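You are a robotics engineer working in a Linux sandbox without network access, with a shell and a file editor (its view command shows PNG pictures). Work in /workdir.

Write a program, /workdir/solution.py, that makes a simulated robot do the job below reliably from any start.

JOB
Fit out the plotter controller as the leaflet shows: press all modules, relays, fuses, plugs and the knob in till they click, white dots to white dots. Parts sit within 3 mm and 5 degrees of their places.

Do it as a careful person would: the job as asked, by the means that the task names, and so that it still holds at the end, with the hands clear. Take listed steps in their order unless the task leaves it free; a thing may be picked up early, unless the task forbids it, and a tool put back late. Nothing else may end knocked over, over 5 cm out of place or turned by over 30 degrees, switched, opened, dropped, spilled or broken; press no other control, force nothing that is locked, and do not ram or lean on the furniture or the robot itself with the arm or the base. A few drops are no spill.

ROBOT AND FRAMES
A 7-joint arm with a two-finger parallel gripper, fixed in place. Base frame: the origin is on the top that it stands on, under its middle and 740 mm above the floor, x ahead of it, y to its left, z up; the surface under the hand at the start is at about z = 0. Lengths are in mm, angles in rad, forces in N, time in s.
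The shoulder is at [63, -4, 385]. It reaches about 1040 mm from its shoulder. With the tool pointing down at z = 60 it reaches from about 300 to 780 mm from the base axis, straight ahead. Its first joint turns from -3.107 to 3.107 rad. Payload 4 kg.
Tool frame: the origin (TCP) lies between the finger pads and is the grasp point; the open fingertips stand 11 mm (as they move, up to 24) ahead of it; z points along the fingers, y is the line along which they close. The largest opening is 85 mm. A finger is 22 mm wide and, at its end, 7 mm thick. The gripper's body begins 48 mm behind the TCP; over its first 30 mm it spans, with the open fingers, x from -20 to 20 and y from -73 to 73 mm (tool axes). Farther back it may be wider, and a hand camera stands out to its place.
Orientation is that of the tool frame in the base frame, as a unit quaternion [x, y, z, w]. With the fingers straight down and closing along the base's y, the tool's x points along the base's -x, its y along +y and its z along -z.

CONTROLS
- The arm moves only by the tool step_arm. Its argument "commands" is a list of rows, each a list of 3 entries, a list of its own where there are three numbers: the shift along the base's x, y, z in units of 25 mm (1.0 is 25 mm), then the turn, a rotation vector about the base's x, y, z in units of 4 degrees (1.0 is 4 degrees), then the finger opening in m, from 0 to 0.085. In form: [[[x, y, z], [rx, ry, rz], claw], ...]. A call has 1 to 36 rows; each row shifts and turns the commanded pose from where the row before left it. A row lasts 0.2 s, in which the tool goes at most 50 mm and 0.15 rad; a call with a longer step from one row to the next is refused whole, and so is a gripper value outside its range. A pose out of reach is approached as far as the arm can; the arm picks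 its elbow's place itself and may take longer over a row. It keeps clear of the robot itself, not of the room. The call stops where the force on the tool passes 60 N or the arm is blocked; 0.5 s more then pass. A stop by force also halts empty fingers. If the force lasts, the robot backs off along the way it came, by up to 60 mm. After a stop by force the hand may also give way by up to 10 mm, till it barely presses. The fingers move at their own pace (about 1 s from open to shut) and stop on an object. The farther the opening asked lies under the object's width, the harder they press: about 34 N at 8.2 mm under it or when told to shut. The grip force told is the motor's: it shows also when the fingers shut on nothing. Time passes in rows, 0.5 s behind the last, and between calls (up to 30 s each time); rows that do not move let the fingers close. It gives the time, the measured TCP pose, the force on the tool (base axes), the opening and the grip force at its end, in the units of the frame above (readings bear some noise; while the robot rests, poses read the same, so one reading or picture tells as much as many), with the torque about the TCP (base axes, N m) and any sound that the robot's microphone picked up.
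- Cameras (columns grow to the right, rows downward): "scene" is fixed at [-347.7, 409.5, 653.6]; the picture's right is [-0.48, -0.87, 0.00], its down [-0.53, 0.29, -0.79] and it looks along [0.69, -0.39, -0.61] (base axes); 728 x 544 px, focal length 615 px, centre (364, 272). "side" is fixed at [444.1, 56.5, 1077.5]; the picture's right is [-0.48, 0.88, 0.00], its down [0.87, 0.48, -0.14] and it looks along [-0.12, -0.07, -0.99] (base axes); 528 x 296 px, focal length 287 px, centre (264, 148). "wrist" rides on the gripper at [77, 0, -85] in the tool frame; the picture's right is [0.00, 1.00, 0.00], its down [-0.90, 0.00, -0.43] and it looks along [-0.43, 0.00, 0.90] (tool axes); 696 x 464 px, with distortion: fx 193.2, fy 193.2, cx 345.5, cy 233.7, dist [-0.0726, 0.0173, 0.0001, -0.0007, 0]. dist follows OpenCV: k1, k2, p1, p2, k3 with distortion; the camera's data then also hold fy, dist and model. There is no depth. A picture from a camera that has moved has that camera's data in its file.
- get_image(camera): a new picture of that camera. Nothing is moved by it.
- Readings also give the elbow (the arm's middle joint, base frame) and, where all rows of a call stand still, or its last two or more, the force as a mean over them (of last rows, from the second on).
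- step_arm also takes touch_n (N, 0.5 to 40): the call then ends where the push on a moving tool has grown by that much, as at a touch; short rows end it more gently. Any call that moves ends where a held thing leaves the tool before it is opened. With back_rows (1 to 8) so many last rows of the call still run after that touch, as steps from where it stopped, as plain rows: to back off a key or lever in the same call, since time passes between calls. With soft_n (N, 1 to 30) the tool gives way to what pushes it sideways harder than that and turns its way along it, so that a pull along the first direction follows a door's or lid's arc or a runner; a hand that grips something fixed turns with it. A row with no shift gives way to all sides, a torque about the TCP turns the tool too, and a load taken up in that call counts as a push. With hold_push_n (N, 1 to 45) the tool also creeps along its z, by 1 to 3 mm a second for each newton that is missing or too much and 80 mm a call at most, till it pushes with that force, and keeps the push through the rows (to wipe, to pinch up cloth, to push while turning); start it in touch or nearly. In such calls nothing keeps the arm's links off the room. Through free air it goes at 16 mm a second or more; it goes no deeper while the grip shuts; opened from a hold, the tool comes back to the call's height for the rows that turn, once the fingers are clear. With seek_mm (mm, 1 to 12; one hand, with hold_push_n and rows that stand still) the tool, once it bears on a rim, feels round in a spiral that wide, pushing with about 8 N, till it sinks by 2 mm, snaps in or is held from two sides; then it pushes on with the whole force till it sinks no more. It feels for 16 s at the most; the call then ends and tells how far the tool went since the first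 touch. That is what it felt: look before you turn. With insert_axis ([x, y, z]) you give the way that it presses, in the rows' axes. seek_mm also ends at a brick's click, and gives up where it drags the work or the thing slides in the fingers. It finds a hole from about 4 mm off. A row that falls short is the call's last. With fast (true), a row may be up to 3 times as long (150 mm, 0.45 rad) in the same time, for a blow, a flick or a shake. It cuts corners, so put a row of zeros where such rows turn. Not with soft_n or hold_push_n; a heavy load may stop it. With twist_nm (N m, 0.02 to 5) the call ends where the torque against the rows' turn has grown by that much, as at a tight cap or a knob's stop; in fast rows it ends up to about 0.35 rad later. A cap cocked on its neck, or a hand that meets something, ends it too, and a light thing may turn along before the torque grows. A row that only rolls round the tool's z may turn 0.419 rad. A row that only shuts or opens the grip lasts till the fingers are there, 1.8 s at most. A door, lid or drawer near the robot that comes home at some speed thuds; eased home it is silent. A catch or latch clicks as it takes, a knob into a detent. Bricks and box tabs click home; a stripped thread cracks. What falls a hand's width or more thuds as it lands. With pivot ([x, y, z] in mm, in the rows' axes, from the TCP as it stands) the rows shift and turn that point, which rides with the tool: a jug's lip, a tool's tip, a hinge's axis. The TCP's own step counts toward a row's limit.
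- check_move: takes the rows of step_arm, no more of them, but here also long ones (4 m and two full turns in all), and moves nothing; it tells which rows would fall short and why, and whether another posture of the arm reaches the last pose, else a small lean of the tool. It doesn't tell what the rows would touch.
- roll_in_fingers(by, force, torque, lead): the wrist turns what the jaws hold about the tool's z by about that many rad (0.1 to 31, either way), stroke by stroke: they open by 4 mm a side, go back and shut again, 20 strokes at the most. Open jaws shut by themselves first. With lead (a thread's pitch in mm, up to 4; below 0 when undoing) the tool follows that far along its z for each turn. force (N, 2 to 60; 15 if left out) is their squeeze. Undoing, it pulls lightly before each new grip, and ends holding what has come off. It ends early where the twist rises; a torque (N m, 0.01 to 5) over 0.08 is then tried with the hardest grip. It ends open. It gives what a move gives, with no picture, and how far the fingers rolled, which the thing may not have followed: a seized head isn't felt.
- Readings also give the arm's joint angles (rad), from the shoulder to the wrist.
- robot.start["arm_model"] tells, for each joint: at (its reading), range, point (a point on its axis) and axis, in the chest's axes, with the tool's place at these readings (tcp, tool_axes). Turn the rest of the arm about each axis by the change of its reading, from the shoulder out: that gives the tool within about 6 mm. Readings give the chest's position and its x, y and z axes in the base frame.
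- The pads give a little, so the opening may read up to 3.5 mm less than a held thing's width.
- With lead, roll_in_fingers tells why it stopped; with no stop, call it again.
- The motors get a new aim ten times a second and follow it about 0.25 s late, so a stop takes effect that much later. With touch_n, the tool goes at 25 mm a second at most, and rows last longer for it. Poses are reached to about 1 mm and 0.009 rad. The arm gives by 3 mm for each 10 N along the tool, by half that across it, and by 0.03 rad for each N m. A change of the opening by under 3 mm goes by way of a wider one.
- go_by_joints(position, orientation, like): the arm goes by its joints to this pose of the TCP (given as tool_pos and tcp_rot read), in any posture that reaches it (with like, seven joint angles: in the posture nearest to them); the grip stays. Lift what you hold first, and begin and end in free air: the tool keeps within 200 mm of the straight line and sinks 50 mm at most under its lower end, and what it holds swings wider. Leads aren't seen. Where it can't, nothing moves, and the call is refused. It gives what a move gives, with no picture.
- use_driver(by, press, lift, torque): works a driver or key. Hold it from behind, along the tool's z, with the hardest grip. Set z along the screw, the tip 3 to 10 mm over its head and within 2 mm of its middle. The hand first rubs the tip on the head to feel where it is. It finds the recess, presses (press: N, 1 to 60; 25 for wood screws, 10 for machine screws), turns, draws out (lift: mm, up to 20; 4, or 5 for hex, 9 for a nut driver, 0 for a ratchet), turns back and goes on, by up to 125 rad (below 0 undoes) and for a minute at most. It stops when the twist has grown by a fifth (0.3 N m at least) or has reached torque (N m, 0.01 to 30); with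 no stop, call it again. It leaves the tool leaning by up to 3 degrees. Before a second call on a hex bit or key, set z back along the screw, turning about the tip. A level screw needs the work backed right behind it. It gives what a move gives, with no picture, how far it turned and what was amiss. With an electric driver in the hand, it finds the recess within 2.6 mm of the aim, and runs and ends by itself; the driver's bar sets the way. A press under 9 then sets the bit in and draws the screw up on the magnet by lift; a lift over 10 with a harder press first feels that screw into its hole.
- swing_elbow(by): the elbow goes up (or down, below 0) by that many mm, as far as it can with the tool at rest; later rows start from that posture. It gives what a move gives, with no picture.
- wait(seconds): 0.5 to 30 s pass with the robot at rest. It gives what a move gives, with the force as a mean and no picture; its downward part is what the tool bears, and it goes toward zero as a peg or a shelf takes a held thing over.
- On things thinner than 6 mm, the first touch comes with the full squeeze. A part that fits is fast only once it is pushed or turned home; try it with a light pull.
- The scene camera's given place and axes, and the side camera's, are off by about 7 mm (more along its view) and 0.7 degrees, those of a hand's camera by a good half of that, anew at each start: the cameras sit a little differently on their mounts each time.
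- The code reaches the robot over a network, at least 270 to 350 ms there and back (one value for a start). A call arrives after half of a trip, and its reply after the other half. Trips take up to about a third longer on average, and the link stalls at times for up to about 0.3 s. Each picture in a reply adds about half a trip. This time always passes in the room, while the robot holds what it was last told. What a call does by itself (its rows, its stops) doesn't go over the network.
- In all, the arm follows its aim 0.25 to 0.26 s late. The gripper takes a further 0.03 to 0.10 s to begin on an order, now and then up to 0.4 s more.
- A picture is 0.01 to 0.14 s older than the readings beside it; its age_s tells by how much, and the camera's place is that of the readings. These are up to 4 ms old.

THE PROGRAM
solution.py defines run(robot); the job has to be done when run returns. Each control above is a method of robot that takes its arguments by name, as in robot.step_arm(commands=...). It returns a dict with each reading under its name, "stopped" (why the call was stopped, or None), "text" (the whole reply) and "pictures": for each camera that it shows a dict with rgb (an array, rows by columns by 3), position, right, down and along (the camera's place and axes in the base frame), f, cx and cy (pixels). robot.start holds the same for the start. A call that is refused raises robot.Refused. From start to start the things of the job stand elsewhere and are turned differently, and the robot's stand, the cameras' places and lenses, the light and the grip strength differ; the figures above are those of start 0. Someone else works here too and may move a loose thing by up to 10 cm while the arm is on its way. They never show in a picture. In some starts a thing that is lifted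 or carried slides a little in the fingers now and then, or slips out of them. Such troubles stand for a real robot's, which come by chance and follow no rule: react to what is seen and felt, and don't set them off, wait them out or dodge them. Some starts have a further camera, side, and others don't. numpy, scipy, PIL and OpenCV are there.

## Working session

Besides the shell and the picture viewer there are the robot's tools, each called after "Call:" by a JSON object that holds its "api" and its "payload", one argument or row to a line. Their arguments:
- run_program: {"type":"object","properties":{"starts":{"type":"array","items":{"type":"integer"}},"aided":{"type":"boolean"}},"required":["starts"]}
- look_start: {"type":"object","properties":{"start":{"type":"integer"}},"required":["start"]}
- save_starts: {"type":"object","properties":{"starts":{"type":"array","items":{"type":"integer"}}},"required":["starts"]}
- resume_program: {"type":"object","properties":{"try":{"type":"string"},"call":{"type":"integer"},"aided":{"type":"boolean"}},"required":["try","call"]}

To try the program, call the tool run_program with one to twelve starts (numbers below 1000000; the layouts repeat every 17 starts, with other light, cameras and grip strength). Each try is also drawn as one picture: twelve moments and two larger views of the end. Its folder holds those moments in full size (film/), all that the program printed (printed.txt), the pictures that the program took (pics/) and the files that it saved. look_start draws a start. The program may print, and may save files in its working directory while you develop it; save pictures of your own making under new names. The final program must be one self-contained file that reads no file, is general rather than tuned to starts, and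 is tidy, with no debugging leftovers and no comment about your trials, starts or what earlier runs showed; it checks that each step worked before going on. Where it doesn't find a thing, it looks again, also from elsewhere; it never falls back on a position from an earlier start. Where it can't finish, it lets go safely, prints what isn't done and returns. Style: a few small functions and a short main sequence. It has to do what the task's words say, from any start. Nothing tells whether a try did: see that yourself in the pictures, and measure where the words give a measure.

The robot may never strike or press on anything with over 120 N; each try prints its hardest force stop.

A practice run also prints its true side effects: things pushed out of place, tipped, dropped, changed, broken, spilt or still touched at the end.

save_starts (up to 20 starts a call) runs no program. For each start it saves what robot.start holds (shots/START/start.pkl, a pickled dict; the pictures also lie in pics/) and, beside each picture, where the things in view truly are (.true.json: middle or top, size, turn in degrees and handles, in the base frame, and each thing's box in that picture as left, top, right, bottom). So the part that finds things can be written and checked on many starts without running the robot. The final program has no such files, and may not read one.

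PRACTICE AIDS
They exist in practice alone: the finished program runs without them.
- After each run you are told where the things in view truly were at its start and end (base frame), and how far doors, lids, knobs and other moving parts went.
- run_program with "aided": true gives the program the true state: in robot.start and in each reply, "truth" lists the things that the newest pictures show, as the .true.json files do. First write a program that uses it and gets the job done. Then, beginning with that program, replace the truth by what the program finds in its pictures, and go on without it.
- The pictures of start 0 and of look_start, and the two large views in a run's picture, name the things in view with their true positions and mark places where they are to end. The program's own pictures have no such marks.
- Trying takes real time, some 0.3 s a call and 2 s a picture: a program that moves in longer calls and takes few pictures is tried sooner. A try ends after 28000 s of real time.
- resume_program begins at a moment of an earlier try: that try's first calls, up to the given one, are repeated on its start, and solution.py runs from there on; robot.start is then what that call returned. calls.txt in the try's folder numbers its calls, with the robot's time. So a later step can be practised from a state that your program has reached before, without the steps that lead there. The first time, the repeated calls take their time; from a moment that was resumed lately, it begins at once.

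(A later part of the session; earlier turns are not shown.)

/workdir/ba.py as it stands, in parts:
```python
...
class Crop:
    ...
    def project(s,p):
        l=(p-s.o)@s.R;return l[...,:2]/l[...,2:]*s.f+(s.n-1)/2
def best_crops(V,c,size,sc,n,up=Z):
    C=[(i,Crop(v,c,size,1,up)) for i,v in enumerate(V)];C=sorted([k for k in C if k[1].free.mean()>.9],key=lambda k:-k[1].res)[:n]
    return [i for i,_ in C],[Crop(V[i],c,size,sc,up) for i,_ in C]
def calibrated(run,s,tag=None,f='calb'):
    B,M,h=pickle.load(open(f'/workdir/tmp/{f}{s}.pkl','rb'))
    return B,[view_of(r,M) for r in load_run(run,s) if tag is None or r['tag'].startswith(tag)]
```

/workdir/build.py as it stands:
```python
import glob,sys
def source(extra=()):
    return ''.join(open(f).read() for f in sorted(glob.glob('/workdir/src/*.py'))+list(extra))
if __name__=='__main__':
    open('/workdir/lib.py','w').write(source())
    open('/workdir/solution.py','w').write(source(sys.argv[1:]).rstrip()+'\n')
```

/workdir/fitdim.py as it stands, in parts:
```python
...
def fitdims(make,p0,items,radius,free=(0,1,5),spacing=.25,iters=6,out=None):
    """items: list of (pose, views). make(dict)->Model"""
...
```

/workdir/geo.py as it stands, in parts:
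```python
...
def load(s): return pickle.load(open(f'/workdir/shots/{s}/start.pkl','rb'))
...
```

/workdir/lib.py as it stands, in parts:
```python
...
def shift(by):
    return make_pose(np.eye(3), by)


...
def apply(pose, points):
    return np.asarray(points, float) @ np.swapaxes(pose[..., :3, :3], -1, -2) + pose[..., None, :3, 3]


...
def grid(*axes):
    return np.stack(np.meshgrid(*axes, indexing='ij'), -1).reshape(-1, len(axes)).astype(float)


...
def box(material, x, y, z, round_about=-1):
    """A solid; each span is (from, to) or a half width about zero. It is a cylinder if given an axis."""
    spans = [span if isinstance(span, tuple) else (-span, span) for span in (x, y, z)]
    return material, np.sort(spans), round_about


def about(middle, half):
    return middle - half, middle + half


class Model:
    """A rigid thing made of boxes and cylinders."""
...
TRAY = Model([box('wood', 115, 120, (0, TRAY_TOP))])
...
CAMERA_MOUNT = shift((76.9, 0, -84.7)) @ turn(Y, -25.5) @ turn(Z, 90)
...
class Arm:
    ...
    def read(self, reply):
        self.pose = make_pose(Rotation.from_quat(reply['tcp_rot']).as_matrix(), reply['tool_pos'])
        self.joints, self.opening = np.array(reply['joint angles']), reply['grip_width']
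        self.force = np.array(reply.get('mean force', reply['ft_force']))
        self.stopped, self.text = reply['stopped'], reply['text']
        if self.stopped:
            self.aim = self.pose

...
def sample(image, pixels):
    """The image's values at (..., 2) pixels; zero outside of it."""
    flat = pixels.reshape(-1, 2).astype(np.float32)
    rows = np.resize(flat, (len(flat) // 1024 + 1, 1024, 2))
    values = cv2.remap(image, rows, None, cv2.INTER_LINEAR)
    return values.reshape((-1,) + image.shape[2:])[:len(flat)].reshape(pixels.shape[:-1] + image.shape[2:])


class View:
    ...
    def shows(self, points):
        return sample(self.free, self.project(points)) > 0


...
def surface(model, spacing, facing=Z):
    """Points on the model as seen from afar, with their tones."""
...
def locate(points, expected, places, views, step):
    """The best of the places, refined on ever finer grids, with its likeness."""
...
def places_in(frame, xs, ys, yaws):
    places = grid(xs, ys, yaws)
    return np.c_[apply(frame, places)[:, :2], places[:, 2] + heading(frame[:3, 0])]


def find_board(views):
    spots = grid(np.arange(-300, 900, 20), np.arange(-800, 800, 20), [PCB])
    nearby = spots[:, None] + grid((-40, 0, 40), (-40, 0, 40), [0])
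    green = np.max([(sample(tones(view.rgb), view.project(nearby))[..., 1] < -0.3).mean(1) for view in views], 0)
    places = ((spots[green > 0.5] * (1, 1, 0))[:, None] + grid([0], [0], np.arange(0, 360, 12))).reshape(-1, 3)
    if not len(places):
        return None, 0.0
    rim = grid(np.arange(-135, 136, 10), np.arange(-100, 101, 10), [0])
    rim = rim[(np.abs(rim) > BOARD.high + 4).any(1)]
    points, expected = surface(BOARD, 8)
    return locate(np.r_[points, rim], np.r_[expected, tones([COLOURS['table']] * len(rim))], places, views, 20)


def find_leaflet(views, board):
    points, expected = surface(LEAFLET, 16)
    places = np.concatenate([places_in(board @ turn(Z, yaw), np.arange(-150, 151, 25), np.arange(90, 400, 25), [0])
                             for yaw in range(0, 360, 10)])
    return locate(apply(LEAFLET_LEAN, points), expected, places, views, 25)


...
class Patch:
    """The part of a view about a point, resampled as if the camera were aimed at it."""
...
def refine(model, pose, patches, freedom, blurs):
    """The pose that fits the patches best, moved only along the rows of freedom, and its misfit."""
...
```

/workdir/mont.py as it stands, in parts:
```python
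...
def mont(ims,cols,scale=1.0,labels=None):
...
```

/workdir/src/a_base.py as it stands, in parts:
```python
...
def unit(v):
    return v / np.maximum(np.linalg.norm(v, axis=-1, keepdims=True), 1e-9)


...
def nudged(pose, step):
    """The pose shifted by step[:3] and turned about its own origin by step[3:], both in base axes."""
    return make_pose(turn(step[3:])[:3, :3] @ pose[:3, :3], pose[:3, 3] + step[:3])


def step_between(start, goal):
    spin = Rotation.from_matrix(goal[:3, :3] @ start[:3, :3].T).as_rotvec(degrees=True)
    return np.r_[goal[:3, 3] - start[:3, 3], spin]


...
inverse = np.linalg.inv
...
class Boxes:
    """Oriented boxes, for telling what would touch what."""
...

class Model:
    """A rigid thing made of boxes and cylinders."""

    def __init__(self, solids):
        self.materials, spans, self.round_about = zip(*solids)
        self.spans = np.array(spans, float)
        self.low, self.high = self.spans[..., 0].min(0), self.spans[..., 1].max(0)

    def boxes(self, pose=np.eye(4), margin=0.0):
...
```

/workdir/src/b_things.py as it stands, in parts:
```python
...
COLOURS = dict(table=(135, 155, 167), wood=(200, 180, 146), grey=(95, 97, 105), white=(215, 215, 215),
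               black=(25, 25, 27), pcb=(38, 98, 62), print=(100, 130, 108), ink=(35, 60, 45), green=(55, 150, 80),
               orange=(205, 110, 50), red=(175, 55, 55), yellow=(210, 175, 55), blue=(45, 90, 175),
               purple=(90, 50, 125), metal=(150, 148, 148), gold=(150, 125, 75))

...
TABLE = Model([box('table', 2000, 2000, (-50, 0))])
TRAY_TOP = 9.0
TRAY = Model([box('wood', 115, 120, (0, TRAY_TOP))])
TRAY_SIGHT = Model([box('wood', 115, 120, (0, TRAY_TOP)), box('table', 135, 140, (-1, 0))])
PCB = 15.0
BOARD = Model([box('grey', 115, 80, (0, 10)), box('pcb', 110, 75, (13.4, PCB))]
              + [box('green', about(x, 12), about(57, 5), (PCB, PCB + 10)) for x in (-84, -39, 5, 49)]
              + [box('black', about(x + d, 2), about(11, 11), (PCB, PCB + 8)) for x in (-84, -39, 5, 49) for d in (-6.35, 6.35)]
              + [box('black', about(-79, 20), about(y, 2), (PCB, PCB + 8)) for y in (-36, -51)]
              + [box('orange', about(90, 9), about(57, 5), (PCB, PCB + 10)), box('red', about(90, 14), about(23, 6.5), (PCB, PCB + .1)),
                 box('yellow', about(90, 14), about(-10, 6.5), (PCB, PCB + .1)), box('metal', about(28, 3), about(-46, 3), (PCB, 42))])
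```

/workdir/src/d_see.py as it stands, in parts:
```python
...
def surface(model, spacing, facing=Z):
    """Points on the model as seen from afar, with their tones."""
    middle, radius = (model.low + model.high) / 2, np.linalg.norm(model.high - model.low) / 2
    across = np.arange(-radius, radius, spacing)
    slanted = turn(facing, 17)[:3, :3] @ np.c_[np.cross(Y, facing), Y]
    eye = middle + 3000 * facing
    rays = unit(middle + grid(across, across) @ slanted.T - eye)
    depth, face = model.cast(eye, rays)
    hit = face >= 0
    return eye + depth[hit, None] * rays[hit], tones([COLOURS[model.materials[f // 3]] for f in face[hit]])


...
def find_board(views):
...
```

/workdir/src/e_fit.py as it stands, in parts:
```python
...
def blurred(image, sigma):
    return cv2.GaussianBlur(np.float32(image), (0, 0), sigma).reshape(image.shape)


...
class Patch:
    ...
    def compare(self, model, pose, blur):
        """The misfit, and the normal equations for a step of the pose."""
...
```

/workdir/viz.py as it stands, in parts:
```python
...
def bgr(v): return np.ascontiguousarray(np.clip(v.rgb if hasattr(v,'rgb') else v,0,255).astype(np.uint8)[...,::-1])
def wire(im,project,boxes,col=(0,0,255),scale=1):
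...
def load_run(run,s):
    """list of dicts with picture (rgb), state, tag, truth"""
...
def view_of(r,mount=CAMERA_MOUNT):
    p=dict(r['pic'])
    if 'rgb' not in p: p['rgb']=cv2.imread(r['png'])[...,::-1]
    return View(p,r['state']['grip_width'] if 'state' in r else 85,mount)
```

View /workdir/tmp/a.png

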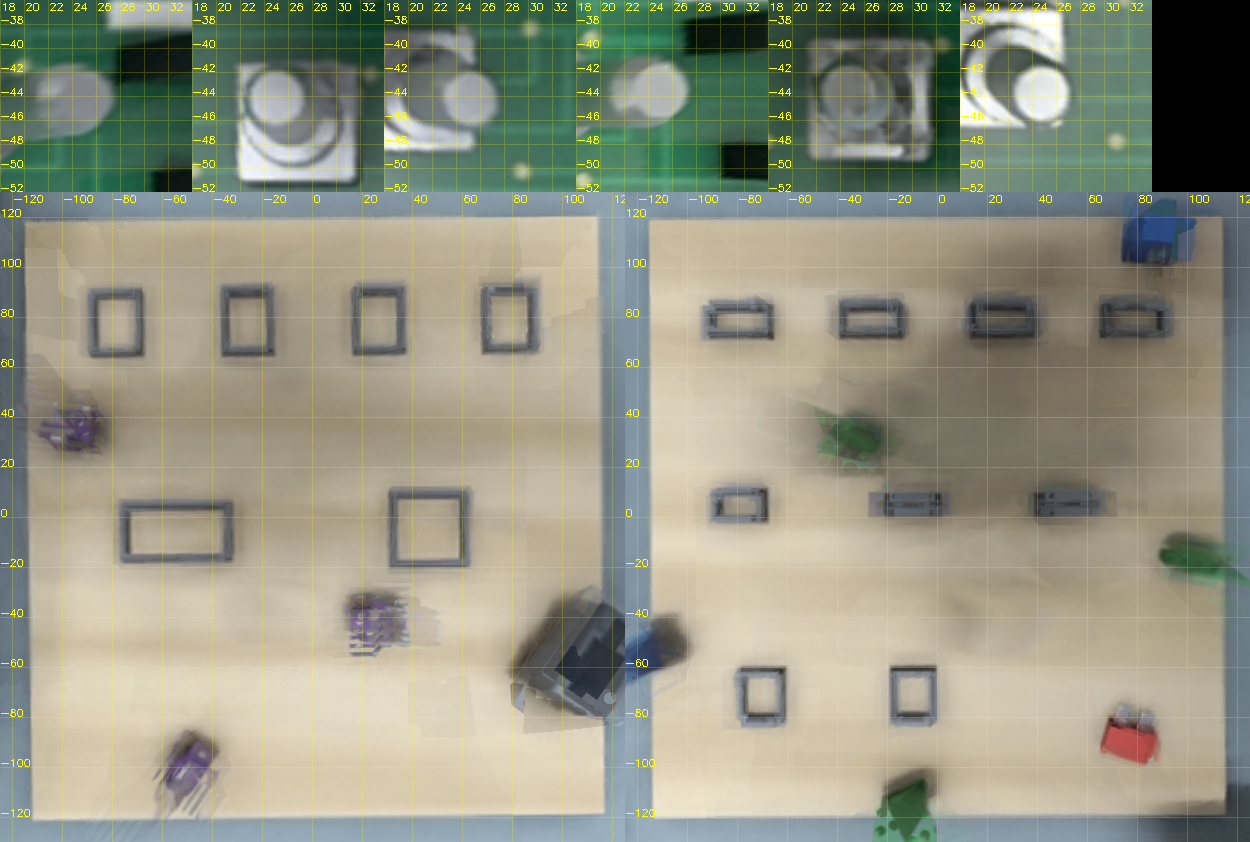

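```bash
cd /workdir && cat > t3.py <<'EOF'
from fitdim import *
B,V=calibrated(8,3,'tray');_,W=calibrated(9,3,'part');V=V+W
TT=pickle.load(open('tmp/trays3.pkl','rb'))
def ring(col,x,y,w,d,t,top): return [box(col,about(x+s*(w-t/2),t/2),about(y,d),(0,top)) for s in(-1,1)]+[box(col,about(x,w-t),about(y+s*(d-t/2),t/2),(0,top)) for s in(-1,1)]
i=int(sys.argv[1]);T=TT[i];U=[v for v in V[:12] if np.linalg.norm((v.camera-T)[:2,3])<120]
t=time.time();T,_=refine(TRAY,T,[Patch(v,T[:3,3],260,2) for v in U],np.eye(6)[[0,1,5]],[3,2,2,1,1]);print(xyy(T),time.time()-t)
for x,y,w,d in [[(-79,79,11,14),(79,79,11,14),(-54,-5,22,12),(47,-5,16,15.5)],[(-26,79,13,7.5),(79,79,13,7.5),(-79,5,11,7),(-11,5,12,4.5),(52,5,12,4.5),(-70,-71,9.5,11.5),(-10,-71,9.5,11.5)]][i]:
    P=T@shift(9*Z);I,_=best_crops(V,apply(P,[(x,y,0)])[0],40,1,6)
    fitdims(lambda p:Model(ring('grey',*[p[k] for k in 'xywdth'])),dict(x=x,y=y,w=w,d=d,t=2.5,h=4.5),[(P,[V[k] for k in I])],w+10,free=(),spacing=.5,iters=5)
EOF
export OMP_NUM_THREADS=1 OPENBLAS_NUM_THREADS=1; time (python3 t3.py 0 >tmp/o0 & python3 t3.py 1; wait; cat tmp/o0)
cat > t1.py <<'EOF'
import json,collections
C=collections.defaultdict(list)
for s in range(17):
    T={}
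    for c in ['scene','wrist','side']:
        try: d=json.load(open(f'shots/{s}/pics/000_{c}.true.json'))
        except: continue
        for t in d['things']: T[(t['name'],tuple(t.get('centre',t.get('top',[]))))]=t
    for t in T.values():
        if 'foot_top_z' in t and 'board' not in t['name']:
            a,b=t['foot_top_z'];C[t['name'].split()[-2]+t['name'].split()[-1],t['tilt'],round(b-a),int(a) if a not in(0,9) else ''].append(s)
        elif 'board' not in t['name']: print(s,t)
for k in sorted(C,key=str): print(k,len(C[k]),C[k] if len(C[k])<8 else '',end=' | ')
EOF
python3 t1.py
```

```text
[ 190.9  -255.03  179.99] 1.0105719566345215
x=-25.58 y=78.32 w=12.78 d=6.73 t=2.23 h=4.92 | last step 0.05 
x=78.86 y=78.61 w=13.19 d=7.13 t=2.67 h=5.15 | last step 0.08 
x=-77.87 y=5.15 w=10.42 d=6.84 t=2.58 h=4.66 | last step 0.15 
x=-10.08 y=5.10 w=11.28 d=4.77 t=2.14 h=5.87 | last step 0.17 
x=50.91 y=5.10 w=11.82 d=4.69 t=3.18 h=6.58 | last step 0.14 
x=-69.39 y=-70.11 w=9.30 d=10.91 t=2.76 h=4.19 | last step 0.1 
x=-9.36 y=-69.93 w=9.19 d=10.69 t=2.82 h=3.96 | last step 0.07 
[ 726.96 -256.81 -177.69] 0.7388432025909424
x=-78.90 y=78.53 w=10.26 d=13.24 t=2.40 h=3.07 | last step 0.09 
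x=77.50 y=78.60 w=10.44 d=12.71 t=2.19 h=3.00 | last step 0.13 
x=-55.24 y=-5.13 w=21.81 d=11.70 t=2.57 h=3.22 | last step 0.08 
x=45.82 y=-5.07 w=16.21 d=14.97 t=2.43 h=3.28 | last step 0.1 
('bladefuse', 101, 9, '') 1 [0] | ('bladefuse', 115, 13, '') 1 [2] | ('bladefuse', 117, 13, '') 1 [16] | ('bladefuse', 90, 5, '') 30  | ('bladefuse', 98, 8, '') 1 [13] | ('bluerelay', 0, 22, '') 28  | ('bluerelay', 90, 15, '') 2 [2, 3] | ('bluerelay', 90, 19, '') 4 [5, 11, 12, 16] | ('displaymodule', 0, 16, '') 15  | ('displaymodule', 23, 30, -2) 1 [0] | ('displaymodule', 24, 26, -1) 1 [2] | ('drivermodule', 0, 22, '') 64  | ('drivermodule', 180, 22, '') 1 [11] | ('drivermodule', 98, 19, -2) 3 [8, 9, 12] | ('menuknob', 0, 16, '') 1 [13] | ('motorplug', 0, 22, '') 57  | ('motorplug', 90, 12, '') 11  | ('powerplug', 0, 22, '') 15  | ('powerplug', 90, 15, '') 1 [0] | ('processormodule', 0, 18, '') 16  | ('processormodule', 16, 30, -1) 1 [7] | 
real	0m22.319s
user	0m39.175s
sys	0m1.238s
```

```bash
cd /workdir
python3 - <<'EOF'
s=open('src/a_base.py').read()
s=s[:s.index('class Model:')]+'''def ring(material, x, y, half_x, half_y, wall, z):
    return ([box(material, about(x + side * (half_x - wall / 2), wall / 2), about(y, half_y), z) for side in (-1, 1)]
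            + [box(material, about(x, half_x), about(y + side * (half_y - wall / 2), wall / 2), z) for side in (-1, 1)])


def disc(material, x, y, radius, z):
    return box(material, about(x, radius), about(y, radius), z, 2)


class Model:
    """A rigid thing made of boxes and cylinders."""

    def __init__(self, solids):
        names, spans, round_about = zip(*solids)
        self.solids, self.spans, self.round_about = solids, np.array(spans, float), np.array(round_about)
        self.materials, self.made_of = np.unique(names, return_inverse=True)
        self.low, self.high = self.spans[..., 0].min(0), self.spans[..., 1].max(0)
        self.middle, self.radius = (self.low + self.high) / 2, np.linalg.norm(self.high - self.low) / 2

    def shifted(self, by):
        return [(name, spans + np.array(by)[:, None], axis) for name, spans, axis in self.solids]

    def boxes(self, pose=np.eye(4), margin=0.0):
        return Boxes(pose @ shift(self.spans.mean(2)), np.ptp(self.spans, axis=2) / 2 + margin)

    def hull(self, pose=np.eye(4), margin=0.0):
        return Boxes(pose @ shift([self.middle]), np.array([(self.high - self.low) / 2 + margin]))

    def cast(self, origin, rays):
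        """For unit rays from one point: how far they go, and the face hit (3 * material + axis; -1 for none)."""
        rays, ends = np.float32(rays + 1e-7), np.float32(self.spans - origin[:, None])
        grazing = (ends[..., 0] * ends[..., 1]).sum(1)
        solid, ray = np.nonzero(ends.mean(2) @ rays.T > np.where(grazing > 0, np.abs(grazing) ** 0.5, -np.inf)[:, None])
        (low, high), ways = ends.T.take(solid, 2), rays.T.take(ray, 1)
        enter, leave = np.minimum(low / ways, high / ways), np.maximum(low / ways, high / ways)
        for axis in set(self.round_about) - {-1}:
            across = np.ix_([axis - 1, axis - 2], self.round_about[solid] == axis)
            (u, v), (du, dv) = (low[across] + high[across]) / 2, ways[across]
            inside = (du * du + dv * dv) * (high[across][0] - u) ** 2 - (u * dv - v * du) ** 2
            root = np.sign(inside) * np.sqrt(np.abs(inside))
            enter[across], leave[across] = ((u * du + v * dv + side * root) / (du * du + dv * dv) for side in (-1, 1))
        reach = enter.max(0)
        hits = np.flatnonzero((reach < leave.min(0)) & (reach > 0))
        hits = hits[np.argsort(-reach[hits])]
        depth, face = np.full(len(rays), np.inf, np.float32), np.full(len(rays), -1)
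        depth[ray[hits]], face[ray[hits]] = reach[hits], 3 * self.made_of[solid[hits]] + enter[:, hits].argmax(0)
        return depth, face
'''
open('src/a_base.py','w').write(s)
s=open('src/b_things.py').read()
s=s[:s.index('TRAY_TOP =')]+'''
TRAY_TOP = 9.0
TRAY_SIGHT = Model([box('wood', 115, 120, (0, TRAY_TOP)), box('table', 135, 140, (-1, 0))])
NESTS = ([(x, 78.5, 10.4, 13, 3) for x in (-78, -26, 26, 78)] + [(-55, -5, 22, 11.7, 3), (46, -5, 16.2, 15, 3)],
         [(x, 78.5, 13, 7, 5) for x in (-78, -26, 26, 78)] + [(-78, 5, 10.5, 7, 5)]
         + [(x, 5, 11.6, 4.7, 6.3) for x in (-10, 50.5)] + [(x, -70, 9.3, 10.8, 4) for x in (-70, -10)])
TRAYS = [Model([box('wood', 115, 120, (0, TRAY_TOP))]
               + [wall for *nest, height in nests for wall in ring('grey', *nest, 2.5, (TRAY_TOP, TRAY_TOP + height))])
         for nests in NESTS]


@dataclass(eq=False)
class Kind:
    """A kind of part. Its origin lies amid the tips of its pins, and its axes are the board's when it is fitted."""
    name: str
    colour: str
    model: Model
    socket: Model
    places: list
    depth: float
    spins: tuple = (0,)
    rests: tuple = ((0, 0), (90, 0), (-90, 0), (0, 90), (0, -90), (180, 0))


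def pins(xs, ys, length):
    return [box('gold', about(x, 0.35), about(y, 0.35), (0, length)) for x in xs for y in ys]


def row(count, pitch=2.54):
    return (np.arange(count) - (count - 1) / 2) * pitch


def plug(name, colour, poles, places):
    half = 2.5 * poles
    return Kind(name, colour, Model(
        [box(colour, half, 6, (7.9, 22)), box('dark ' + colour, half - 1.5, 3, (0, 7.9))]
        + [disc('black', x, 1, 1.65, (21, 22.02)) for x in row(poles, 5.08)]
        + [box('metal', about(x, 1.9), (-6.02, -5), about(16, 1.9), 1) for x in row(poles, 5.08)]),
        Model(ring(colour, 0, 0, half + 0.9, 4.85, 1.5, (0, 9.5))), places, 7.9)


def fuse(colour, place):
    return Kind(colour + ' fuse', colour, Model(
        [box(colour, 9.4, 2.4, (6.6, 18.7))] + [box('metal', about(x, 2.4), 0.4, (0, 6.6)) for x in (-4.65, 4.65)]),
        Model([box('black', 9.15, 2.45, (0, 9.2)), box(colour, 13.6, 6.5, (0, 0.02))]), [place], 6.6, (0, 180), ((90, 0),))


MOTOR_PLUG = plug('motor plug', 'green', 4, [(x, 54) for x in (-80, -38, 4, 46)])
POWER_PLUG = plug('power plug', 'orange', 3, [(86, 54)])
DRIVER = Kind('driver', 'purple', Model(
    [box('purple', 7.5, 10.15, (8.6, 10.3)), box('metal', 6, (-4, 9), (10.3, 21.8)),
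     disc('white', -3.1, -7.5, 1.9, (10, 10.32)), disc('white', 3.6, -7.6, 1.4, (10, 11.3))]
    + [box('black', about(x, 1.15), 10.1, (6.1, 8.6)) for x in (-6.35, 6.35)] + pins((-6.35, 6.35), row(8), 6.1)),
    Model([box('black', about(x, 1.85), 10.8, (0, 8.2)) for x in (-6.35, 6.35)]
          + [disc('black', 0, 3, 2.8, (0, 7.5)), disc('white', -3, -14.7, 2.3, (0, 0.02))]),
    [(x, 10) for x in (-80, -38, 4, 46)], 6.1)
PROCESSOR = Kind('processor', 'red', Model(
    [box('red', 22.4, 8.9, (12.7, 14.3)), box('metal', (-22.9, -15.4), 3.7, (14.3, 18.3)),
     disc('white', -11, -5, 1.95, (14, 14.32)), box('metal', about(14.4, 2.2), 2, (14.3, 15.8)),
     box('black', about(1.4, 4.5), 4.5, (14.3, 15.3))]
    + [box('black', 18.8, about(y, 1.25), (6.6, 12.7)) for y in (-7.62, 7.62)] + pins(row(15), (-7.62, 7.62), 6.6)),
    Model([box('black', 19.6, about(y, 1.85), (0, 8.1)) for y in (-7.62, 7.62)] + [disc('white', -11, -13.5, 2.3, (0, 0.02))]),
    [(-76, -42)], 6.3)
DISPLAY = Kind('display', 'black', Model(
    [box('grey', 19.8, 13.7, (6, 15.9)), box('screen', 17, (-7, 10.8), (15, 15.92)), disc('white', -14.2, -10.4, 1.9, (15, 15.92))]
    + pins(row(10), [11], 6) + pins(row(4), [-11], 6)),
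    Model([box('black', 13.2, about(11, 1.95), (0, 8.1)), box('black', 5.6, about(-11, 1.95), (0, 8.1)),
           disc('white', -14, -18, 2.3, (0, 0.02))]), [(-18, -42)], 6)
RELAY = Kind('relay', 'blue', Model(
    [box('blue', 7.45, 9.3, (6.5, 21.8)), box('white', 7, (5.2, 8.2), (21, 21.82)), box('text', 5.2, (-2.6, -0.4), (21, 21.82))]
    + pins(row(5), [6.5], 6.5) + pins(row(2), [-6.5], 6.5)),
    Model([box('black', 6.95, about(6.5, 1.95), (0, 8.1)), box('black', 3.15, about(-6.5, 1.95), (0, 8.1)),
           box('white', 7.6, about(12, 1.55), (0, 0.02))]), [(56, -44), (88, -44)], 6.5)
KNOB = Kind('knob', 'black', Model([disc('black', 0, 0, 9.1, (0, 15.9)), disc('metal', 0, 0, 8, (15, 16.1))]),
            Model([box('metal', 5.5, 5.5, (0, 6)), disc('metal', 0, 0, 4.3, (6, 10)), disc('metal', 0, 0, 2.9, (10, 22))]),
            [(25, -44)], 11, tuple(range(0, 360, 15)), ((0, 0), (90, 0), (180, 0)))
LEAFLET_ORDER = (MOTOR_PLUG, POWER_PLUG, DRIVER, fuse('yellow', (86, -10)), fuse('red', (86, 22)),
                 PROCESSOR, DISPLAY, RELAY, KNOB)

PCB = 20.0
BOARD_BASE = Model([box('grey', 115, 80, (0, 10)), box('pcb', 105, 70, (10, PCB))])
SOCKETS = Model([solid for kind in LEAFLET_ORDER for place in kind.places for solid in kind.socket.shifted((*place, PCB))]
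                + [disc('white', x, y, 2.5, (PCB, PCB + 1)) for x in (-100, 100) for y in (-65, 65)])
BOARD = Model(BOARD_BASE.solids + SOCKETS.solids)
'''
s=s.replace("gold=(150, 125, 75))","""gold=(150, 125, 75), screen=(35, 38, 42), text=(115, 140, 190))
COLOURS.update({'dark ' + name: 0.75 * np.array(COLOURS[name]) for name in ('green', 'orange')})""")
open('src/b_things.py','w').write(s)
s=open('src/d_see.py').read()
s=s.replace("""    middle, radius = (model.low + model.high) / 2, np.linalg.norm(model.high - model.low) / 2
    across = np.arange(-radius, radius, spacing)""","""    across = np.arange(-model.radius, model.radius, spacing)""").replace("eye = middle +","eye = model.middle +").replace("unit(middle + grid","unit(model.middle + grid")
open('src/d_see.py','w').write(s)
EOF
cat >> src/e_fit.py <<'EOF'


def calibrate(views, board):
    """The board's pose and the camera's true mount that together explain the views."""
    mount = CAMERA_MOUNT
    for blur in (7, 6, 5, 4, 4, 3, 3, 2, 1.5, 1, 1, 0.6, 0.5, 0.5):
        matrix, vector = 1e3 * np.eye(9), np.zeros(9)
        for view in views:
            view.camera = view.tool @ mount
            seeming = [step_between(board, view.camera @ inverse(view.tool @ nudged(mount, step)) @ board) for step in np.eye(6)]
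            freedom = np.r_[FLAT, seeming]
            _, own_matrix, own_vector = Patch(view, board[:3, 3] + PCB * Z, 150, np.clip(blur, 0.7, 2)).compare(
                BOARD if blur > 3 else SOCKETS, board, blur)
            matrix, vector = matrix + freedom @ own_matrix @ freedom.T, vector + freedom @ own_vector
        step = 1.3 * np.linalg.solve(matrix + np.diag([0] * 6 + [1e9 * (blur > 2)] * 3), vector)
        board, mount = nudged(board, step[:3] @ FLAT), nudged(mount, step[3:])
    return board, mount
EOF
sed -i 's/^CONTRAST = \(.*\)$/CONTRAST = \1\nFREE = np.eye(6)\nFLAT = FREE[[0, 1, 5]]/' src/e_fit.py
cat > t1.py <<'EOF'
from ba import *
for s in (3,4):
    B,M,h=pickle.load(open(f'tmp/calb{s}.pkl','rb'));S=load_run(8,s);B0,sc=find_board([view_of(r) for r in S[:3]]);print(step_between(B,B0),sc)
    R=[r for r in S if r['tag']=='board']
    for idx in ([0,9,16,25],[1,8,17,24,5],[4,13,20,29,2,19],[0,4,8]):
        t=time.time();b,m=calibrate([view_of(R[i]) for i in idx],B0);print(step_between(B,b)[[0,1,5]],step_between(M,m),round(time.time()-t,1))
B,V=calibrated(8,3,'board')
cv2.imwrite('tmp/a.png',mont([wire(bgr(v),v.project,BOARD_BASE.boxes(B)) for v in (V[2],V[10])],2))
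EOF
python3 build.py; export OMP_NUM_THREADS=1 OPENBLAS_NUM_THREADS=1; python3 t1.py
```

```text
[ 7.38 -2.4   0.    0.    0.   -0.43] 0.5595827
[ 2.54 -0.94  4.31] [ 0.59 -3.35  0.35  0.42 -0.99 -4.63] 2.9
[ 1.   -0.07 -1.6 ] [-3.18  0.59 -0.15 -0.36  0.82  1.32] 3.5
[ 1.51 -0.08 -0.1 ] [-2.21  0.52  1.32  0.17  0.34  0.04] 3.8
[ 5.08 -5.58 -2.56] [-6.33  6.55 -0.44 -0.28  0.14  2.36] 2.0
[-1.29 -2.92  0.    0.    0.   -0.09] 0.4827165
[-0.15 -0.13  0.31] [-0.17 -0.3   0.19 -0.    0.1  -0.34] 2.6
[-0.01 -0.06  0.53] [ 0.35 -0.22  0.26  0.12 -0.1  -0.58] 3.5
[-0.11 -0.11 -0.22] [ 0.05 -0.26  0.11 -0.15 -0.02  0.16] 4.5
[ 0.02  0.2  -0.84] [-0.94 -0.19 -0.19 -0.23  0.26  0.76] 2.2
```

View /workdir/tmp/a.png

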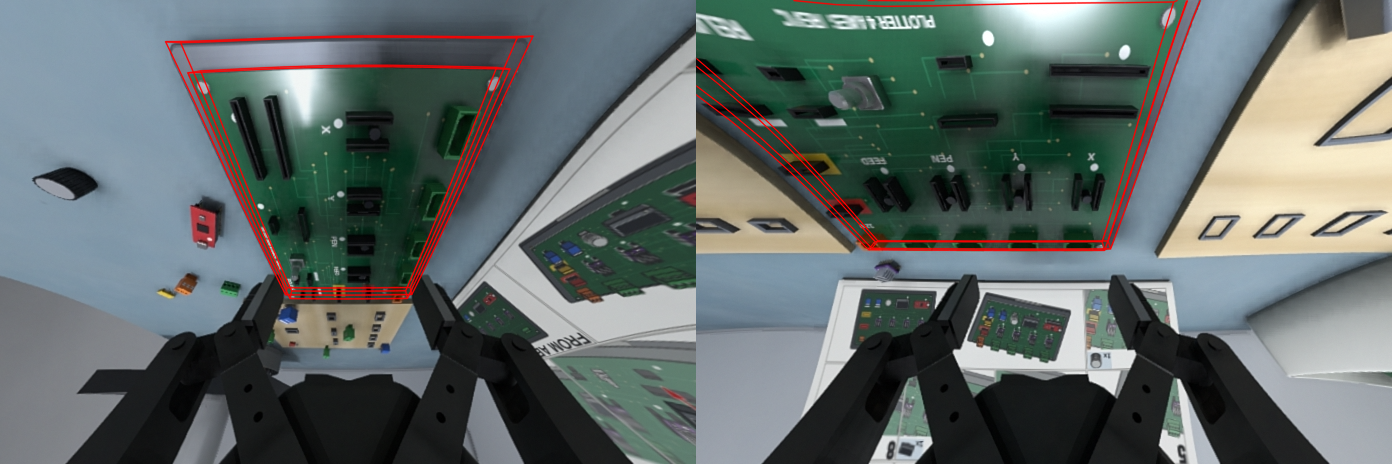

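```bash
cd /workdir && python3 - <<'EOF'
s=open('src/e_fit.py').read()
s=s[:s.index('def calibrate')]+'''def board_equations(view, board, blur):
    """Normal equations for where the board seems to be in one view; without a blur, from a wide search."""
    patch = Patch(view, board[:3, 3] + PCB * Z, 130, np.clip(blur or 2, 0.7, 1.5))
    if blur:
        return patch.compare(SOCKETS, board, blur)[1:]
    found, _ = locate(*board_sight(3), places_in(board, range(-16, 17, 4), range(-16, 17, 4), [0]), [view], 4)
    rows = 100 * np.r_[patch.axes @ FREE[:3], FREE[5:]]
    return rows.T @ rows, rows.T @ rows @ step_between(board, found)


def calibrate(views, board):
    """The board's pose and the camera's true mount that together explain the views."""
    mount = CAMERA_MOUNT
    for blur in (None, None, 2, 2, 2, 1.5, 1.5, 1.5, 1, 1, 1, 0.7, 0.5, 0.5, 0.5):
        matrix, vector = np.diag([1e3] * 6 + [1e3 if blur else 1e9] * 3), np.zeros(9)
        for view in views:
            view.camera = view.tool @ mount
            seeming = [step_between(board, view.camera @ inverse(view.tool @ nudged(mount, step)) @ board) for step in FREE]
            freedom = np.r_[FLAT, seeming]
            own_matrix, own_vector = board_equations(view, board, blur)
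            matrix, vector = matrix + freedom @ own_matrix @ freedom.T, vector + freedom @ own_vector
        step = (1.5 if blur else 1) * np.linalg.solve(matrix, vector)
        board, mount = nudged(board, step[:3] @ FLAT), nudged(mount, step[3:])
        DBG(blur,step)
    return board, mount
'''
open('src/e_fit.py','w').write(s)
s=open('src/d_see.py').read()
a=s.index("    rim = grid(np.arange(-135");b=s.index("def find_leaflet")
s=s[:a]+"    return locate(*board_sight(8), places, views, 20)\n\n\n"+s[b:]
s=s.replace("def find_board(views):",'''def board_sight(spacing):
    return surface(Model(BOARD.solids + [box('table', 130, 95, (-1, 0))]), spacing)


def find_board(views):''')
open('src/d_see.py','w').write(s)
EOF
cat > t1.py <<'EOF'
from ba import *
import lib
for s in (3,4):
    B,M,h=pickle.load(open(f'tmp/calb{s}.pkl','rb'));S=load_run(8,s);B0,sc=find_board([view_of(r) for r in S[:3]]);print(step_between(B,B0),sc)
    R=[r for r in S if r['tag']=='board']
    for idx in ([0,9,16,25],[1,8,17,24,5],[4,13,20,29,2,19],[0,4,8],[2,3,18,19,8,24]):
        H=[];lib.DBG=lambda b,s:H.append(abs(s).max())
        t=time.time();b,m=calibrate([view_of(R[i]) for i in idx],B0);print(step_between(B,b)[[0,1,5]],step_between(M,m),'tcp',(m@inverse(M))[:3,3],round(time.time()-t,1),np.round(H,1))
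EOF
python3 build.py; export OMP_NUM_THREADS=1 OPENBLAS_NUM_THREADS=1; python3 t1.py
```

```text
[ 6.68 -1.69  0.    0.    0.   -0.64] 0.55212456
[-0.1   0.22 -1.52] [-0.06  1.65  0.22 -0.02 -0.    1.52] tcp [-0.06 -0.54  0.22] 9.4 [6.  0.8 0.7 0.7 0.6 0.6 0.5 0.4 0.4 0.4 0.3 0.3 0.3 0.2 0.2]
[-0.17  0.16 -1.06] [-0.29  0.6  -0.17 -0.22  0.1   1.02] tcp [-0.14 -0.56 -0.03] 10.5 [5.9 1.5 0.7 0.7 0.7 0.6 0.6 0.6 0.6 0.6 0.5 0.4 0.2 0.1 0.1]
[ 0.48 -0.21  1.  ] [ 1.45 -2.15  3.18 -0.31 -0.73 -1.24] tcp [0.39 0.14 2.1 ] 12.7 [6.2 3.2 0.3 0.3 0.4 0.3 0.4 0.4 0.3 0.3 0.4 0.3 0.3 0.3 0.4]
[-0.16 -0.11  0.3 ] [-1.11  0.7  -0.38  0.25  0.34 -0.23] tcp [-0.58  0.65  0.13] 6.3 [6.  0.4 0.9 0.6 0.6 0.6 0.6 0.4 0.3 0.2 0.2 0.1 0.1 0.1 0.1]
[ 0.36  0.22 -0.1 ] [ -0.42   0.36 -14.26  -0.23   1.82   0.16] tcp [  2.39   0.48 -11.64] 13.6 [9.5 7.4 0.7 0.7 0.7 0.5 0.5 0.5 0.3 0.4 0.4 0.3 0.2 0.2 0.2]
[ 0.1  -4.48  0.    0.    0.    0.04] 0.47198185
[-0.15 -0.12  0.25] [-0.15 -0.31  0.12 -0.03  0.1  -0.29] tcp [-0.03  0.11  0.25] 8.0 [5.  3.  1.2 0.5 0.2 0.3 0.1 0.1 0.3 0.1 0.1 0.1 0.  0.  0. ]
[-0.   -0.06  0.4 ] [ 0.28 -0.1   0.21  0.11 -0.08 -0.44] tcp [0.12 0.31 0.09] 10.4 [4.3 0.2 1.8 0.9 0.8 0.6 0.4 0.2 0.4 0.1 0.  0.2 0.2 0.  0. ]
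[-0.11 -0.11 -0.11] [ 0.07 -0.35  0.12 -0.15 -0.03  0.06] tcp [ 0.04 -0.2   0.1 ] 10.6 [5.  0.8 0.8 0.4 0.3 0.2 0.1 0.2 0.2 0.1 0.1 0.1 0.1 0.1 0. ]
[ 0.05  0.22 -1.11] [-0.77 -0.05 -0.06 -0.26  0.19  1.03] tcp [-0.4  -0.99  0.21] 5.9 [4.7 0.4 1.3 1.  0.5 0.6 0.4 0.2 0.6 0.2 0.1 0.2 0.2 0.1 0.1]
[-0.96  0.08 -0.97] [-3.25 -0.13 -7.02 -0.08  2.    0.38] tcp [-0.31 -0.5  -4.5 ] 12.5 [4.4 6.1 1.3 1.4 1.3 0.9 0.8 0.6 0.3 0.2 0.3 0.2 0.2 0.2 0.3]
```

```bash
cd /workdir && python3 - <<'EOF'
s=open('src/e_fit.py').read()
s=s[:s.index('def board_equations')]+'''# ---------------------------------------------------------------- the board's marks

def sight_marks(view, board, reach):
    """The marks that are found within reach of where they are expected, and their pixels."""
    step = 0.15 + reach / 40
    wide, narrow = (step * np.arange(-count, count + 1) for count in (int((reach + 3.4) / step), int(3.4 / step)))
    matches = []
    for *mark, radius in MARKS:
        pixels = view.project(apply(board, mark + grid(wide, wide, [0]))).reshape(len(wide), -1, 2)
        spot = blurred(np.hypot(narrow, narrow[:, None]) < radius, 0.5 / step)
        match = cv2.matchTemplate(sample(view.rgb, pixels)[..., 0], spot, cv2.TM_CCOEFF_NORMED)
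        matches.append(np.maximum(match, 0) * view.shows(apply(board, [mark])))
    shifts = grid(*[row(len(matches[0]), step)] * 2, [0])
    together = shifts[sum(cv2.dilate(match, np.ones((5, 5))) ** 4 for match in matches).argmax()]
    matches = np.reshape(matches, (len(MARKS), -1)) * (np.linalg.norm(shifts - together, axis=1) < 3.5)
    good = matches.max(1) > 0.72
    return MARKS[good, :3], view.project(apply(board, (MARKS[:, :3] + shifts[matches.argmax(1)])[good]))


def fit_marks(views, board, mount, calibrate=False):
    """The board's pose and, to calibrate, the camera's true mount, with the marks that bear them out."""
    def changed(step):
        return nudged(board, step[:3] @ FLAT), nudged(mount, step[3:]) if calibrate else mount

    def errors(step):
        pose, camera = changed(step)
        for view in views:
            view.camera = view.tool @ camera
        found = [view.project(apply(pose, marks)) - pixels for view, (marks, pixels) in zip(views, sights)]
        return np.r_[np.concatenate(found).ravel(), 0.01 * step]

    for reach in (15, 8, 3, 1.5):
        sights = [sight_marks(view, board, reach) for view in views]
        step = least_squares(errors, np.zeros(9 if calibrate else 3), loss='cauchy', f_scale=reach / 5).x
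        agree = np.hypot(*errors(step)[:-len(step)].reshape(-1, 2).T) < 1
        board, mount = changed(step)
    return board, mount, np.concatenate([marks for marks, _ in sights])[agree]
'''
open('src/e_fit.py','w').write(s)
s=open('src/b_things.py').read()
s=s[:s.index('SOCKETS = ')]+'''BOARD = Model(BOARD_BASE.solids + [solid for kind in LEAFLET_ORDER for place in kind.places
                                   for solid in kind.socket.shifted((*place, PCB))])
DOTS = [(x, -4.7, PCB, 2.3) for x in (-83, -41, 1, 43)] + [(-32, -59.9, PCB, 2.3)]
SCREWS = [(x, y, PCB + 0.9, 2.5) for x in (-100, 100) for y in (-65, 65)]
VIAS = [(x, y, PCB, 0.8) for x, y in (
    (-87.3, 39.3), (-43.6, 41.6), (19.1, 40.6), (7.8, 31.3), (34.5, 33.8), (56.9, 40.8), (-67.6, -12), (-56.8, -1.3),
    (-19.8, -5), (3.6, -27.7), (5.7, -33.9), (5.4, -43.1), (-46.3, -48.9), (45, -24.3), (60.7, -14.8), (-97, -27.7),
    (-65.3, 11.1), (-63.7, 20.8))]
MARKS = np.array(DOTS + SCREWS + VIAS)
'''
open('src/b_things.py','w').write(s)
EOF
cat > t1.py <<'EOF'
from ba import *
for s in (3,4):
    B,M,h=pickle.load(open(f'tmp/calb{s}.pkl','rb'));S=load_run(8,s);B0,sc=find_board([view_of(r) for r in S[:3]]);print(step_between(B,B0),sc)
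    R=[r for r in S if r['tag']=='board']
    for idx in ([0,9,16,25],[1,8,17,24,5],[4,13,20,29,2,19],[0,4,8],[2,3,18,19,8,24],range(32)):
        t=time.time();b,m,k=fit_marks([view_of(R[i]) for i in idx],B0,CAMERA_MOUNT,True);print(step_between(B,b)[[0,1,5]],step_between(M,m),'tcp',(m@inverse(M))[:3,3],round(time.time()-t,1),len(k))
    E=[]
    for r in R:
        b1,_,k=fit_marks([view_of(r,m)],nudged(b,np.array([4,-3,0,0,0,1.5])),m);E.append(np.r_[step_between(b,b1)[[0,1,5]],len(k)])
    E=np.array(E);print(E.std(0),abs(E).max(0),E[:,3].min())
    print('moved',[len(fit_marks([view_of(r,m)],nudged(b,np.array([40,-30*(i%2),0,0,0,15*(i%2)])),m)[2]) for i,r in enumerate(R[:12])])
EOF
python3 build.py; export OMP_NUM_THREADS=1 OPENBLAS_NUM_THREADS=1; python3 t1.py
```

```text
[ 6.68 -2.4   0.    0.    0.   -0.78] 0.5523523
[-0.2   0.12 -0.68] [ 0.17  0.5   0.14 -0.1  -0.07  0.68] tcp [ 0.06 -0.34  0.03] 0.6 81
[-0.21  0.15 -0.4 ] [ 0.07  0.14  0.1  -0.13 -0.05  0.38] tcp [-0.01 -0.23  0.04] 0.6 113
[-0.28  0.21 -0.48] [ 0.17  0.49  0.15 -0.05 -0.08  0.46] tcp [ 0.05 -0.12  0.03] 0.7 133
[-0.02 -1.65 11.33] [ -0.22  -2.5    0.14   3.08  -0.09 -10.87] tcp [0.86 8.63 0.36] 0.5 64
[-0.25  0.12  0.09] [ 0.19 -0.11  0.06 -0.06 -0.08 -0.09] tcp [ 0.07  0.12 -0.05] 0.9 115
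[-0.19  0.09  0.04] [ 0.07 -0.03  0.09 -0.02 -0.03 -0.03] tcp [0.02 0.04 0.05] 3.9 661
[0.11 0.1  0.04 3.24] [ 0.23  0.23  0.08 26.  ] 11.0
moved [2, 1, 3, 1, 3, 2, 3, 2, 3, 2, 3, 1]
[-0.17 -3.78  0.    0.    0.   -0.1 ] 0.47078335
[-0.07  0.01 -0.77] [-0.22  1.01  0.2   0.11  0.06  0.77] tcp [-0.06 -0.13  0.26] 0.5 81
[0.05 0.06 0.05] [ 0.26  0.16  0.33  0.06 -0.11 -0.06] tcp [0.1  0.15 0.18] 0.7 109
[-0.09 -0.05  0.47] [ 0.19 -0.58  0.29 -0.04 -0.08 -0.52] tcp [0.03 0.15 0.19] 0.8 124
[  0.75   0.67 -12.03] [-2.01  1.2  -0.2  -3.11  0.14 11.58] tcp [ 0.36 -9.    0.56] 0.4 62
[-0.03 -0.01 -0.09] [ 0.27 -0.24  0.18 -0.08 -0.12  0.06] tcp [ 0.1  -0.19  0.03] 0.7 108
[-0.08 -0.03 -0.02] [ 0.16  0.    0.2  -0.01 -0.05 -0.  ] tcp [0.08 0.01 0.14] 4.2 636
[0.15 0.1  0.03 3.34] [ 0.31  0.21  0.07 25.  ] 9.0
moved [3, 2, 1, 2, 2, 2, 2, 1, 2, 1, 1, 1]
```

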